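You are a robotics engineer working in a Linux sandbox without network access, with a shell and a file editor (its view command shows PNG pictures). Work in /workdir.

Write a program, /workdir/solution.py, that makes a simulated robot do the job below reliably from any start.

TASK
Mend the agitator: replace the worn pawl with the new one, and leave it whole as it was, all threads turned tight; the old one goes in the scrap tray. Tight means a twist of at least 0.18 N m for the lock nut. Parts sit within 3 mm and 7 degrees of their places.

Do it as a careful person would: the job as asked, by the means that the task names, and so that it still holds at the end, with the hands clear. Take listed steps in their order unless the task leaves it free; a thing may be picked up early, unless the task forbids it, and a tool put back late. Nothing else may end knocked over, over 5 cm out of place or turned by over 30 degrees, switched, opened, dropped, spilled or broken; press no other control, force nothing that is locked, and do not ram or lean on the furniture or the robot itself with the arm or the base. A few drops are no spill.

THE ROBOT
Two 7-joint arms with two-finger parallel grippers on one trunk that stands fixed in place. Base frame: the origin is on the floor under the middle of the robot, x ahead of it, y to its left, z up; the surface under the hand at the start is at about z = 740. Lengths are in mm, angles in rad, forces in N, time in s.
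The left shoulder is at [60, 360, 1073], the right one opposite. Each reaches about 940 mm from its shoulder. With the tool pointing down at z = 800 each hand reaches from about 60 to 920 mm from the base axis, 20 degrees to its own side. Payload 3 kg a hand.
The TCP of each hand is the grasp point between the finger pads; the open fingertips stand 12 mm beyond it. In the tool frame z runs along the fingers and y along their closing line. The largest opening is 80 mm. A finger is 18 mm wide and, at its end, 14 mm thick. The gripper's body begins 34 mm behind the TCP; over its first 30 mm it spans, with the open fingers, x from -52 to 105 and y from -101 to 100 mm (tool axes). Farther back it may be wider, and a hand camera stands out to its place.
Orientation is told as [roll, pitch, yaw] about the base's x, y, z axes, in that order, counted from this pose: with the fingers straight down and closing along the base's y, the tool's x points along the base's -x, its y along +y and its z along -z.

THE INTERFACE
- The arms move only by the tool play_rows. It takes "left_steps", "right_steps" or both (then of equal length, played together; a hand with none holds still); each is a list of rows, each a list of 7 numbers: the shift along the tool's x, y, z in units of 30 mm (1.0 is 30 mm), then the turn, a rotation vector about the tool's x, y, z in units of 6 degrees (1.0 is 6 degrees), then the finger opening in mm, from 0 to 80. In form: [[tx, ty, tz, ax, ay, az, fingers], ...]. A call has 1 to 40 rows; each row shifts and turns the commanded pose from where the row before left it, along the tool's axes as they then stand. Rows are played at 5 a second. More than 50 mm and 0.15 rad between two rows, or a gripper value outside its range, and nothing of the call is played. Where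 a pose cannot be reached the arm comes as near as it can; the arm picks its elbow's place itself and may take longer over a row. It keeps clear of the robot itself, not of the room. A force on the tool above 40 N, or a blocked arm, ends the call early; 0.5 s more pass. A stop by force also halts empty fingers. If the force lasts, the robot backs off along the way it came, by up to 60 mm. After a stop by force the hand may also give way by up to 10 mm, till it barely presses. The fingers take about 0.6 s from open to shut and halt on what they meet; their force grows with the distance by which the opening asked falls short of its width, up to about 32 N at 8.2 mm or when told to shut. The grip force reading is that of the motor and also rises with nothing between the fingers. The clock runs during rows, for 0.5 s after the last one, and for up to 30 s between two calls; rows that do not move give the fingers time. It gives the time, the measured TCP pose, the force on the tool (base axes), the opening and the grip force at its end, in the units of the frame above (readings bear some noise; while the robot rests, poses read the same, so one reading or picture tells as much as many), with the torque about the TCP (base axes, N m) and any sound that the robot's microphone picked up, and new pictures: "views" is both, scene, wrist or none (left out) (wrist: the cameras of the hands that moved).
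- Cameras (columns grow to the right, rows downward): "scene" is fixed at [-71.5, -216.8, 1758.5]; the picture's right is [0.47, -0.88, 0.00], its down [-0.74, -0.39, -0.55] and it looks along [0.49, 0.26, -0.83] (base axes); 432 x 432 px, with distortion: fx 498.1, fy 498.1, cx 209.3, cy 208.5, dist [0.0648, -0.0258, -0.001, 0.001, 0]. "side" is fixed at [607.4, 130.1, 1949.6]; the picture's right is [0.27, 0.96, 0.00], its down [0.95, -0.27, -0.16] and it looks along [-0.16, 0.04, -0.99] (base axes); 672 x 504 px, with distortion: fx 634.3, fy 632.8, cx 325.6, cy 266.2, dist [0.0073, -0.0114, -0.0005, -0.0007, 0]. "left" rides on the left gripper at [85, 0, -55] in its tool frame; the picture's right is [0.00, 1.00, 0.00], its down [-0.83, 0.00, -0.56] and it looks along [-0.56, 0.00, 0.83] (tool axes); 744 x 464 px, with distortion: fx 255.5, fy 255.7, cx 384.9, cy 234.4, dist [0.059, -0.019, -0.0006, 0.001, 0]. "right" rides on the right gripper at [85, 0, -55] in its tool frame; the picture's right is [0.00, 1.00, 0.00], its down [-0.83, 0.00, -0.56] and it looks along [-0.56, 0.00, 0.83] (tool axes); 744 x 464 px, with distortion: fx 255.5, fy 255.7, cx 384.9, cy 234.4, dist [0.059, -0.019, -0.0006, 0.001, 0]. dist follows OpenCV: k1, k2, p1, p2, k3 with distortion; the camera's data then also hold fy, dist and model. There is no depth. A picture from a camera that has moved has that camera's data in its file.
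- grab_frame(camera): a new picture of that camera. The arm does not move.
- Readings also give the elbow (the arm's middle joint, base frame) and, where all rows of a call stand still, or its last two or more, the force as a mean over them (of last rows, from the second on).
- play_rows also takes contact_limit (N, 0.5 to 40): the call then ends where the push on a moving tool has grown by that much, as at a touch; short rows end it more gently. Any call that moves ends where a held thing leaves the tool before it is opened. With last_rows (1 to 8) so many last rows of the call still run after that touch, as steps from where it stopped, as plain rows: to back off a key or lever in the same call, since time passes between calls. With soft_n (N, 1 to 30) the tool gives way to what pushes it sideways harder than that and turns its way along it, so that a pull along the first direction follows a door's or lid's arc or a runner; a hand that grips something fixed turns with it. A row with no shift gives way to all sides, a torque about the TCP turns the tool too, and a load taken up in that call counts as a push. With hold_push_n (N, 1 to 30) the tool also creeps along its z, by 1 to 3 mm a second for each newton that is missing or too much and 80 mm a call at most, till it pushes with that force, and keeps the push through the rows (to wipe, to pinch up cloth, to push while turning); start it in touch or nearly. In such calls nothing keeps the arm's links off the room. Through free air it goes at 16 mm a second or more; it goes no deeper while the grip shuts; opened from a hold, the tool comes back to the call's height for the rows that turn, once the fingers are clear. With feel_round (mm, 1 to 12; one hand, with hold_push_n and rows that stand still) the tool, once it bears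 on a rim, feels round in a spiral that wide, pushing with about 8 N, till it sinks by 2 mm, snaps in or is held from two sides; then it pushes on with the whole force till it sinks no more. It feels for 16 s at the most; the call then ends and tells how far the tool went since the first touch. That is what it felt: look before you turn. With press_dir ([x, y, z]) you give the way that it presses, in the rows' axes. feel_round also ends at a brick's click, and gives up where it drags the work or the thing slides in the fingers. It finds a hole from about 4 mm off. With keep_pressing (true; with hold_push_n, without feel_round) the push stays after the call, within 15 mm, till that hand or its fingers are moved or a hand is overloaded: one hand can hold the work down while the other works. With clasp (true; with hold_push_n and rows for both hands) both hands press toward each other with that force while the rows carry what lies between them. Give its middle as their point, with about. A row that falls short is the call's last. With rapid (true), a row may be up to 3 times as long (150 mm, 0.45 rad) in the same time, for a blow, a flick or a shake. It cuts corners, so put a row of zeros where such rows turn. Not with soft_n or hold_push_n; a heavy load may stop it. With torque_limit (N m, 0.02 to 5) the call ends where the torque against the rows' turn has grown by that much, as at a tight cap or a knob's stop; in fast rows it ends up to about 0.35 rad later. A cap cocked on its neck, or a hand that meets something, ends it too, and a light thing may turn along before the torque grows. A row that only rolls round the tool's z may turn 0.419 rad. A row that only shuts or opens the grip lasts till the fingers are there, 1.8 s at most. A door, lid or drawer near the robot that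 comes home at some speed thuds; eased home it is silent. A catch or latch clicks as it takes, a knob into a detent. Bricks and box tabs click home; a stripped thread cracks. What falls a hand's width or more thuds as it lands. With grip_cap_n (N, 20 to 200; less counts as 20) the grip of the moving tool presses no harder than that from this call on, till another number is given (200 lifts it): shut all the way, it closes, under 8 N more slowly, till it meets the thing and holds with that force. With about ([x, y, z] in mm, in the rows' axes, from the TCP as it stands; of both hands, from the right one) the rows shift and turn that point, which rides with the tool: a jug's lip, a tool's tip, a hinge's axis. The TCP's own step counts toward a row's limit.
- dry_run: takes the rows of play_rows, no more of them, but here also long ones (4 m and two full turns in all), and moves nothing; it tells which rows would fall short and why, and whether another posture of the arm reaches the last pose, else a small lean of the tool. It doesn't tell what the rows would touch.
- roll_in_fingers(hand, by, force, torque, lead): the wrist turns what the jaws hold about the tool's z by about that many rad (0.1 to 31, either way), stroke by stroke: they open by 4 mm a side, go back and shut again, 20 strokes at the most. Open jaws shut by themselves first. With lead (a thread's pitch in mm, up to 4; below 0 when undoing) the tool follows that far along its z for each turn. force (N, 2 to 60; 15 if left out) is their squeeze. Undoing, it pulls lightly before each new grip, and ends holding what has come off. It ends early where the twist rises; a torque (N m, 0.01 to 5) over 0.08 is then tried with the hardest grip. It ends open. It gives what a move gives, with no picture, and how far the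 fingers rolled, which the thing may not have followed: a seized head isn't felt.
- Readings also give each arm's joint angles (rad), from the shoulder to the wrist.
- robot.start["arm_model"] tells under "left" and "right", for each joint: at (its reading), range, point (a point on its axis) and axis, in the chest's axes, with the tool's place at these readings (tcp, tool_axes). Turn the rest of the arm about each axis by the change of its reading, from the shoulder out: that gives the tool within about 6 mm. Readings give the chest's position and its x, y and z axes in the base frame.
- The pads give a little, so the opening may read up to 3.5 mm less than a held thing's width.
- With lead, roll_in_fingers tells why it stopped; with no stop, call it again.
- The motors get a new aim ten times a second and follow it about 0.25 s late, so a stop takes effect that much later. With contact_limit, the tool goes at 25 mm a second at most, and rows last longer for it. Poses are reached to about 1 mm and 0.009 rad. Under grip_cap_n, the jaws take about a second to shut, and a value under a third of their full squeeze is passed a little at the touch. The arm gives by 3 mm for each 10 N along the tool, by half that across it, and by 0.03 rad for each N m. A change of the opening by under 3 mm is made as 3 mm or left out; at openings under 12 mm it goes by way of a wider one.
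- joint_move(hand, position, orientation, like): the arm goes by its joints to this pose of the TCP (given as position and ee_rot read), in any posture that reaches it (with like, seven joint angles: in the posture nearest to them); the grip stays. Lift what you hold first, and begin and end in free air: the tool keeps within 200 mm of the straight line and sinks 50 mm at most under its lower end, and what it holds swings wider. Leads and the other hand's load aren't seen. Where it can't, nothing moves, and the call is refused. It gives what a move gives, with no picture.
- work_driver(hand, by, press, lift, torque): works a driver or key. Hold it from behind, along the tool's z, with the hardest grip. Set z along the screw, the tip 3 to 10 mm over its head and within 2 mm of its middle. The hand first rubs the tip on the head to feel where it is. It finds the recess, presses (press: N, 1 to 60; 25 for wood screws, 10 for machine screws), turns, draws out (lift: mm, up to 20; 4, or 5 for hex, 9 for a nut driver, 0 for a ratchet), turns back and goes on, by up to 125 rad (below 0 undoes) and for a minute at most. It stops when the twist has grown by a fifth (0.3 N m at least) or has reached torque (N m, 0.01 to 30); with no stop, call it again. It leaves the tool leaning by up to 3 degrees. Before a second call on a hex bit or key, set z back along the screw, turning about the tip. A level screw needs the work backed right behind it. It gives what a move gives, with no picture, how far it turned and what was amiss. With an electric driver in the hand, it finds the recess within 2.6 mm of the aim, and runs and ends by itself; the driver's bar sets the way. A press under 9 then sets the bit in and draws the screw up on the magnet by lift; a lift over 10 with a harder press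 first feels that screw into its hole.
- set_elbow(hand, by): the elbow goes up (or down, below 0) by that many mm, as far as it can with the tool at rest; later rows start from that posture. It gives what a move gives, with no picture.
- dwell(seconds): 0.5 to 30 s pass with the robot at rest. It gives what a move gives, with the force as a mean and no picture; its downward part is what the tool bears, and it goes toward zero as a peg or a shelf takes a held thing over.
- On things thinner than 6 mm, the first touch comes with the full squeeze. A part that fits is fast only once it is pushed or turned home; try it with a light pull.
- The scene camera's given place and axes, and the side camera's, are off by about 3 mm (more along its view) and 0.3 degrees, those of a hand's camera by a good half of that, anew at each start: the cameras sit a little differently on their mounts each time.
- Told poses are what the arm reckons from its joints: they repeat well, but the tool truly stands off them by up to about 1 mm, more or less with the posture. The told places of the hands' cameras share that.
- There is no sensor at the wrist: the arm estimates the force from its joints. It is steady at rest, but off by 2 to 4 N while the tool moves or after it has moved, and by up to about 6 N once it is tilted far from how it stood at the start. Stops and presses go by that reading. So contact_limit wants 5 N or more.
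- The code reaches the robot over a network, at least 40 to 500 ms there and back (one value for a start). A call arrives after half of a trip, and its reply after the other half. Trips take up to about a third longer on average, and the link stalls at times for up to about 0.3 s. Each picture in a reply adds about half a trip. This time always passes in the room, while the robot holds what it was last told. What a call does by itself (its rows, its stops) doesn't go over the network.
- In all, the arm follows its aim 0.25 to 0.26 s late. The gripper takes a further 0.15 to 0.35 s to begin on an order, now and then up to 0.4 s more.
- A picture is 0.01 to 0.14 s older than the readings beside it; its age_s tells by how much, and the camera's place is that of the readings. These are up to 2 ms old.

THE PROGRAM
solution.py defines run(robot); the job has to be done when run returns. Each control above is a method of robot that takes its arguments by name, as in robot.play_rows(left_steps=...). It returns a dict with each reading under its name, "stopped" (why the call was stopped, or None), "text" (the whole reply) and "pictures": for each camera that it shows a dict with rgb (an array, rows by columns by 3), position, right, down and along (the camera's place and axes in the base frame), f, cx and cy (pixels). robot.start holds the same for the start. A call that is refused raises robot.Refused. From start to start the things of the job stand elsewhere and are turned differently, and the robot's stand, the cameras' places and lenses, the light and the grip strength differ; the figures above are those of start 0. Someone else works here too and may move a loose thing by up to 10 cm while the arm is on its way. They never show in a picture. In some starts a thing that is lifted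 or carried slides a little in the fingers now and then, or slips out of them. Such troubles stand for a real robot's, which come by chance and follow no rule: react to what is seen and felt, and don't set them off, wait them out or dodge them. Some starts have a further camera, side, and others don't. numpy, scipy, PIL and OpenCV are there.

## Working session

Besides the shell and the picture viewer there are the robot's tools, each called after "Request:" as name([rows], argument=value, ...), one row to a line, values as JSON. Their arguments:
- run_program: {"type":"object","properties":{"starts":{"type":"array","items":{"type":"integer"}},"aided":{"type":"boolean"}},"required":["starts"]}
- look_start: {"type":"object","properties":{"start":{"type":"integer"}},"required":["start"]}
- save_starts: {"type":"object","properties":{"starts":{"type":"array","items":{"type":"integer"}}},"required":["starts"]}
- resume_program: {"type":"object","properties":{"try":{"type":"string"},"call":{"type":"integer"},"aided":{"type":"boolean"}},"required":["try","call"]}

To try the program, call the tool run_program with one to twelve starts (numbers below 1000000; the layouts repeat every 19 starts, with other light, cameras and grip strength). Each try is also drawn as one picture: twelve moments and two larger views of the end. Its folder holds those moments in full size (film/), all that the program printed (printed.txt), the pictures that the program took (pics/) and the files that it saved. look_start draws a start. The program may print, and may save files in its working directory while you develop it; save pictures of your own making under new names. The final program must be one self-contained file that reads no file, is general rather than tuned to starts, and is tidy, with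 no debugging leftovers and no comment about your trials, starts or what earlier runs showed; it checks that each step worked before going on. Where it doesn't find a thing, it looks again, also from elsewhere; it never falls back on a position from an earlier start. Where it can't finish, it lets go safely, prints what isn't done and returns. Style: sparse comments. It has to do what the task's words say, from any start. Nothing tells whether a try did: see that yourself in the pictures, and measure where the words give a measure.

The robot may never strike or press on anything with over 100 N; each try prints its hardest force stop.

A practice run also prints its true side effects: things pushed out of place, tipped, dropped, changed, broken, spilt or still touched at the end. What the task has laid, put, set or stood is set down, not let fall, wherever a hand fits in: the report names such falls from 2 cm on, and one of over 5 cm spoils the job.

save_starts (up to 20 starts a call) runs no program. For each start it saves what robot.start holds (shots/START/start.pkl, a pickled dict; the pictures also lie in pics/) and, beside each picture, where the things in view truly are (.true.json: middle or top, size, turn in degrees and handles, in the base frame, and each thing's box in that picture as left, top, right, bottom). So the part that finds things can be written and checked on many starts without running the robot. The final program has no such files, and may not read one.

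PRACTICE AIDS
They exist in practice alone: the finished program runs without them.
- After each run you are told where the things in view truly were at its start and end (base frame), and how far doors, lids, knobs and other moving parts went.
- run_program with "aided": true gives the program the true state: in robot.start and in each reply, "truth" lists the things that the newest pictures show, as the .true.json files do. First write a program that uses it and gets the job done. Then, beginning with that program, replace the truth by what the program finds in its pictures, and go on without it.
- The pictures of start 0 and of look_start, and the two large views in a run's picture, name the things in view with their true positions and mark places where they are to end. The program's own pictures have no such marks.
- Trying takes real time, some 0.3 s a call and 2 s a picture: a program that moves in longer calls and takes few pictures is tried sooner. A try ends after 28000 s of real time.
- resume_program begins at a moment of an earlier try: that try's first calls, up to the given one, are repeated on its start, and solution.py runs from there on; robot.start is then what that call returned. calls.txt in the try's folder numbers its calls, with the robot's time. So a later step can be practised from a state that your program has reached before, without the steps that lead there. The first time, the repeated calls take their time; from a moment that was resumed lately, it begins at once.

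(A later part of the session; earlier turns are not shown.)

Request:
run_program(starts=[385,386,387,388,389,390,391,393,395,396,397,399])

```text
start 385: the program ran to its end; ended at 763 s after 263 calls; force stops 0; side effects: none; picture: runs/053_start385/film.png
truly, at the start (base frame, mm): new pawl middle [448.0, -94.0, 748.0], turned -163.0 degrees; agitator auger middle [610.0, 210.0, 883.0], turned -90.0 degrees; softener cap middle [610.0, 210.0, 952.0], turned -90.0 degrees; scrap tray top [632.0, -97.0, 744.0], turned 65.0 degrees
truly, at the end (base frame, mm): new pawl middle [584.0, 210.0, 858.0], turned 180.0 degrees; agitator auger middle [609.0, 211.0, 883.0], turned -91.0 degrees; softener cap middle [610.0, 210.0, 952.0], turned -90.0 degrees; worn pawl middle [629.0, -100.0, 752.0], turned 160.0 degrees; scrap tray top [632.0, -97.0, 744.0], turned 65.0 degrees
The agitator is mended.

start 386: the program ran to its end; ended at 840 s after 246 calls; force stops 0; side effects: none; picture: runs/053_start386/film.png
truly, at the start (base frame, mm): new pawl middle [580.0, 107.0, 748.0], turned -48.0 degrees; agitator auger middle [610.0, 260.0, 883.0], turned -90.0 degrees; softener cap middle [610.0, 260.0, 952.0], turned -90.0 degrees; scrap tray top [590.0, -93.0, 744.0], turned -2.0 degrees; agitator base middle [610.0, 260.0, 847.0], turned -90.0 degrees; scrap tray middle [590.0, -93.0, 754.0], turned -2.0 degrees
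truly, at the end (base frame, mm): new pawl middle [584.0, 260.0, 858.0], turned 180.0 degrees; agitator auger middle [610.0, 260.0, 883.0], turned -89.0 degrees; softener cap middle [610.0, 260.0, 952.0], turned -90.0 degrees; worn pawl middle [589.0, -93.0, 752.0], turned -100.0 degrees; scrap tray top [590.0, -93.0, 744.0], turned -2.0 degrees
The agitator is mended.

start 387: the program ran to its end; ended at 780 s after 270 calls; force stops 0; side effects: none; picture: runs/053_start387/film.png
truly, at the start (base frame, mm): new pawl middle [593.0, -22.0, 748.0], turned -7.0 degrees; agitator auger middle [660.0, 310.0, 883.0], turned -90.0 degrees; softener cap middle [660.0, 310.0, 952.0], turned -90.0 degrees; scrap tray top [727.0, 94.0, 744.0], turned -60.0 degrees; scrap tray middle [727.0, 94.0, 754.0], turned -60.0 degrees
truly, at the end (base frame, mm): new pawl middle [634.0, 310.0, 858.0], turned 179.0 degrees; agitator auger middle [660.0, 310.0, 883.0], turned -91.0 degrees; softener cap middle [660.0, 310.0, 952.0], turned -91.0 degrees; worn pawl middle [727.0, 91.0, 752.0], turned -159.0 degrees; scrap tray top [728.0, 94.0, 744.0], turned -60.0 degrees
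The agitator is mended.

start 388: the program ran to its end; ended at 974 s after 325 calls; force stops 0; side effects: none; picture: runs/053_start388/film.png
truly, at the start (base frame, mm): new pawl middle [820.0, 2.0, 748.0], turned -148.0 degrees; agitator auger middle [760.0, 210.0, 883.0], turned -90.0 degrees; softener cap middle [760.0, 210.0, 952.0], turned -90.0 degrees; scrap tray top [706.0, -110.0, 744.0], turned -147.0 degrees; scrap tray middle [706.0, -110.0, 754.0], turned -147.0 degrees
truly, at the end (base frame, mm): new pawl middle [734.0, 210.0, 858.0], turned -180.0 degrees; agitator auger middle [759.0, 211.0, 883.0], turned -91.0 degrees; softener cap middle [760.0, 210.0, 952.0], turned -90.0 degrees; worn pawl middle [704.0, -107.0, 752.0], turned 120.0 degrees; scrap tray top [706.0, -110.0, 744.0], turned -147.0 degrees
Trying again: the auger slipped out of the fingers.
The agitator is mended.

start 389: the program ran to its end; ended at 907 s after 279 calls; force stops 0; side effects: none; picture: runs/053_start389/film.png
truly, at the start (base frame, mm): new pawl middle [525.0, -64.0, 748.0], turned 104.0 degrees; agitator auger middle [610.0, 160.0, 883.0], turned -90.0 degrees; softener cap middle [610.0, 160.0, 952.0], turned -90.0 degrees; scrap tray top [684.0, -19.0, 744.0], turned -180.0 degrees; agitator base middle [610.0, 160.0, 847.0], turned -90.0 degrees
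truly, at the end (base frame, mm): new pawl middle [584.0, 161.0, 858.0], turned -180.0 degrees; agitator auger middle [610.0, 161.0, 883.0], turned -89.0 degrees; softener cap middle [610.0, 160.0, 952.0], turned -90.0 degrees; worn pawl middle [684.0, -24.0, 752.0], turned -100.0 degrees; scrap tray top [684.0, -19.0, 744.0], turned -180.0 degrees
The agitator is mended.

start 390: the program ran to its end; ended at 760 s after 264 calls; force stops 0; side effects: none; picture: runs/053_start390/film.png
truly, at the start (base frame, mm): new pawl middle [573.0, -141.0, 748.0], turned -61.0 degrees; agitator auger middle [760.0, 110.0, 883.0], turned -90.0 degrees; softener cap middle [760.0, 110.0, 952.0], turned -90.0 degrees; scrap tray top [823.0, -106.0, 744.0], turned 166.0 degrees
truly, at the end (base frame, mm): new pawl middle [734.0, 110.0, 858.0], turned 180.0 degrees; agitator auger middle [760.0, 110.0, 883.0], turned -90.0 degrees; softener cap middle [760.0, 110.0, 952.0], turned -91.0 degrees; worn pawl middle [826.0, -112.0, 752.0], turned -100.0 degrees; scrap tray top [823.0, -106.0, 744.0], turned 166.0 degrees
The agitator is mended.

start 391: the program ran to its end; ended at 836 s after 279 calls; force stops 0; side effects: none; picture: runs/053_start391/film.png
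truly, at the start (base frame, mm): new pawl middle [461.0, -107.0, 748.0], turned -176.0 degrees; agitator auger middle [610.0, 210.0, 883.0], turned -90.0 degrees; softener cap middle [610.0, 210.0, 952.0], turned -90.0 degrees; scrap tray top [725.0, -9.0, 744.0], turned -167.0 degrees; agitator base middle [610.0, 210.0, 847.0], turned -90.0 degrees
truly, at the end (base frame, mm): new pawl middle [584.0, 209.0, 858.0], turned -180.0 degrees; agitator auger middle [610.0, 211.0, 883.0], turned -90.0 degrees; softener cap middle [610.0, 210.0, 952.0], turned -90.0 degrees; worn pawl middle [727.0, -13.0, 752.0], turned -80.0 degrees; scrap tray top [725.0, -9.0, 744.0], turned -167.0 degrees
The agitator is mended.

start 393: the program ran to its end; ended at 734 s after 249 calls; force stops 0; side effects: none; picture: runs/053_start393/film.png
truly, at the start (base frame, mm): new pawl middle [672.0, -68.0, 748.0], turned 157.0 degrees; agitator auger middle [660.0, 260.0, 883.0], turned -90.0 degrees; softener cap middle [660.0, 260.0, 952.0], turned -90.0 degrees; scrap tray top [609.0, 76.0, 744.0], turned -169.0 degrees; agitator base middle [660.0, 260.0, 847.0], turned -90.0 degrees
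truly, at the end (base frame, mm): new pawl middle [633.0, 259.0, 858.0], turned -179.0 degrees; agitator auger middle [659.0, 260.0, 883.0], turned -89.0 degrees; softener cap middle [660.0, 260.0, 952.0], turned -90.0 degrees; worn pawl middle [609.0, 70.0, 752.0], turned -81.0 degrees; scrap tray top [609.0, 76.0, 744.0], turned -169.0 degrees
The agitator is mended.

start 395: the program ran to its end; ended at 872 s after 298 calls; force stops 0; side effects: none; picture: runs/053_start395/film.png
truly, at the start (base frame, mm): new pawl middle [580.0, -94.0, 748.0], turned -115.0 degrees; agitator auger middle [660.0, 210.0, 883.0], turned -90.0 degrees; softener cap middle [660.0, 210.0, 952.0], turned -90.0 degrees; scrap tray top [678.0, -56.0, 744.0], turned -81.0 degrees; scrap tray middle [678.0, -56.0, 754.0], turned -81.0 degrees
truly, at the end (base frame, mm): new pawl middle [634.0, 211.0, 858.0], turned -180.0 degrees; agitator auger middle [660.0, 211.0, 883.0], turned -89.0 degrees; softener cap middle [660.0, 210.0, 952.0], turned -90.0 degrees; worn pawl middle [676.0, -56.0, 752.0], turned 180.0 degrees; scrap tray top [679.0, -56.0, 744.0], turned -81.0 degrees
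Trying again: the lock nut slipped out of the fingers.
The agitator is mended.

start 396: the program ran to its end; ended at 860 s after 267 calls; force stops 0; side effects: none; picture: runs/053_start396/film.png
truly, at the start (base frame, mm): new pawl middle [423.0, -5.0, 748.0], turned 131.0 degrees; agitator auger middle [510.0, 160.0, 883.0], turned -90.0 degrees; softener cap middle [510.0, 160.0, 952.0], turned -90.0 degrees; scrap tray top [479.0, -151.0, 744.0], turned -11.0 degrees
truly, at the end (base frame, mm): new pawl middle [484.0, 160.0, 858.0], turned -180.0 degrees; agitator auger middle [510.0, 160.0, 883.0], turned -88.0 degrees; softener cap middle [510.0, 160.0, 952.0], turned -92.0 degrees; worn pawl middle [477.0, -154.0, 752.0], turned -100.0 degrees; scrap tray top [479.0, -151.0, 744.0], turned -11.0 degrees
The agitator is mended.

start 397: the program ran to its end; ended at 806 s after 255 calls; force stops 0; side effects: none; picture: runs/053_start397/film.png
truly, at the start (base frame, mm): new pawl middle [338.0, -19.0, 748.0], turned -95.0 degrees; agitator auger middle [510.0, 160.0, 883.0], turned -90.0 degrees; softener cap middle [510.0, 160.0, 952.0], turned -90.0 degrees; scrap tray top [515.0, -64.0, 744.0], turned -170.0 degrees
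truly, at the end (base frame, mm): new pawl middle [484.0, 159.0, 858.0], turned 180.0 degrees; agitator auger middle [510.0, 160.0, 883.0], turned -89.0 degrees; softener cap middle [510.0, 160.0, 952.0], turned -90.0 degrees; worn pawl middle [516.0, -69.0, 752.0], turned -80.0 degrees; scrap tray top [515.0, -64.0, 744.0], turned -170.0 degrees
The agitator is mended.

start 399: the program ran to its end; ended at 762 s after 251 calls; force stops 0; side effects: none; picture: runs/053_start399/film.png
truly, at the start (base frame, mm): new pawl middle [352.0, -161.0, 748.0], turned -77.0 degrees; agitator auger middle [460.0, 110.0, 883.0], turned -90.0 degrees; softener cap middle [460.0, 110.0, 952.0], turned -90.0 degrees; scrap tray top [649.0, -118.0, 744.0], turned -112.0 degrees; leaflet middle [740.0, 348.0, 873.0], turned -98.0 degrees; agitator base middle [460.0, 110.0, 847.0], turned -90.0 degrees
truly, at the end (base frame, mm): new pawl middle [434.0, 110.0, 858.0], turned 180.0 degrees; agitator auger middle [460.0, 110.0, 883.0], turned -89.0 degrees; softener cap middle [460.0, 110.0, 952.0], turned -90.0 degrees; worn pawl middle [646.0, -122.0, 752.0], turned 160.0 degrees; scrap tray top [649.0, -117.0, 744.0], turned -112.0 degrees
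The agitator is mended.
```

View /workdir/runs/053_start388/film.png

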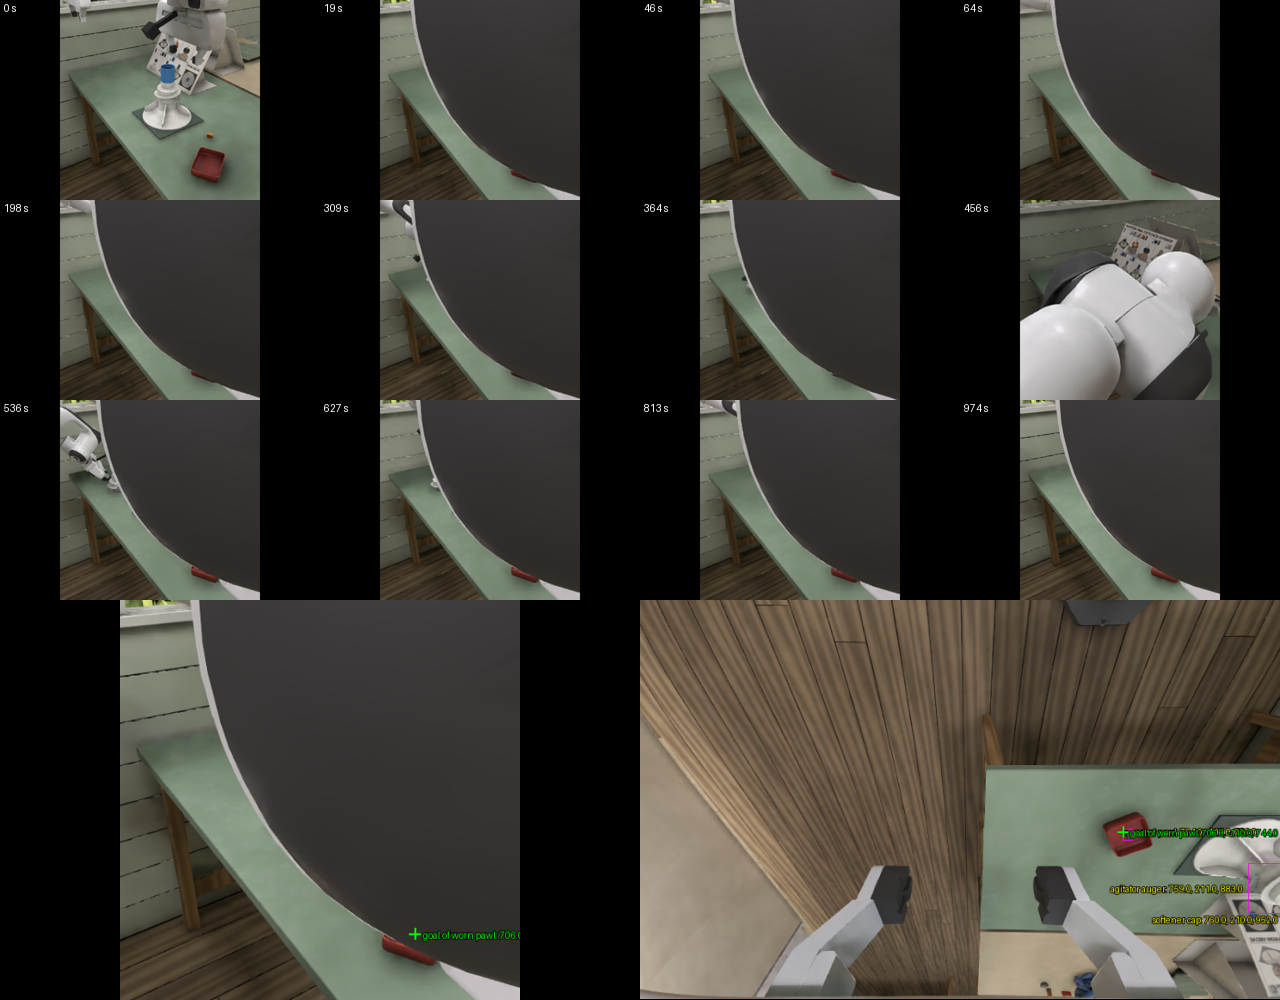

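```bash
cd /workdir && md5sum solution.py runs/053_start388/solution.py runs/052_start373/solution.py && grep -c -E "truth|pickle|open\(" solution.py
```

```text
1a3b1a500643ed3d3f15c5e15476cfc7  solution.py
1a3b1a500643ed3d3f15c5e15476cfc7  runs/053_start388/solution.py
1a3b1a500643ed3d3f15c5e15476cfc7  runs/052_start373/solution.py
0
```

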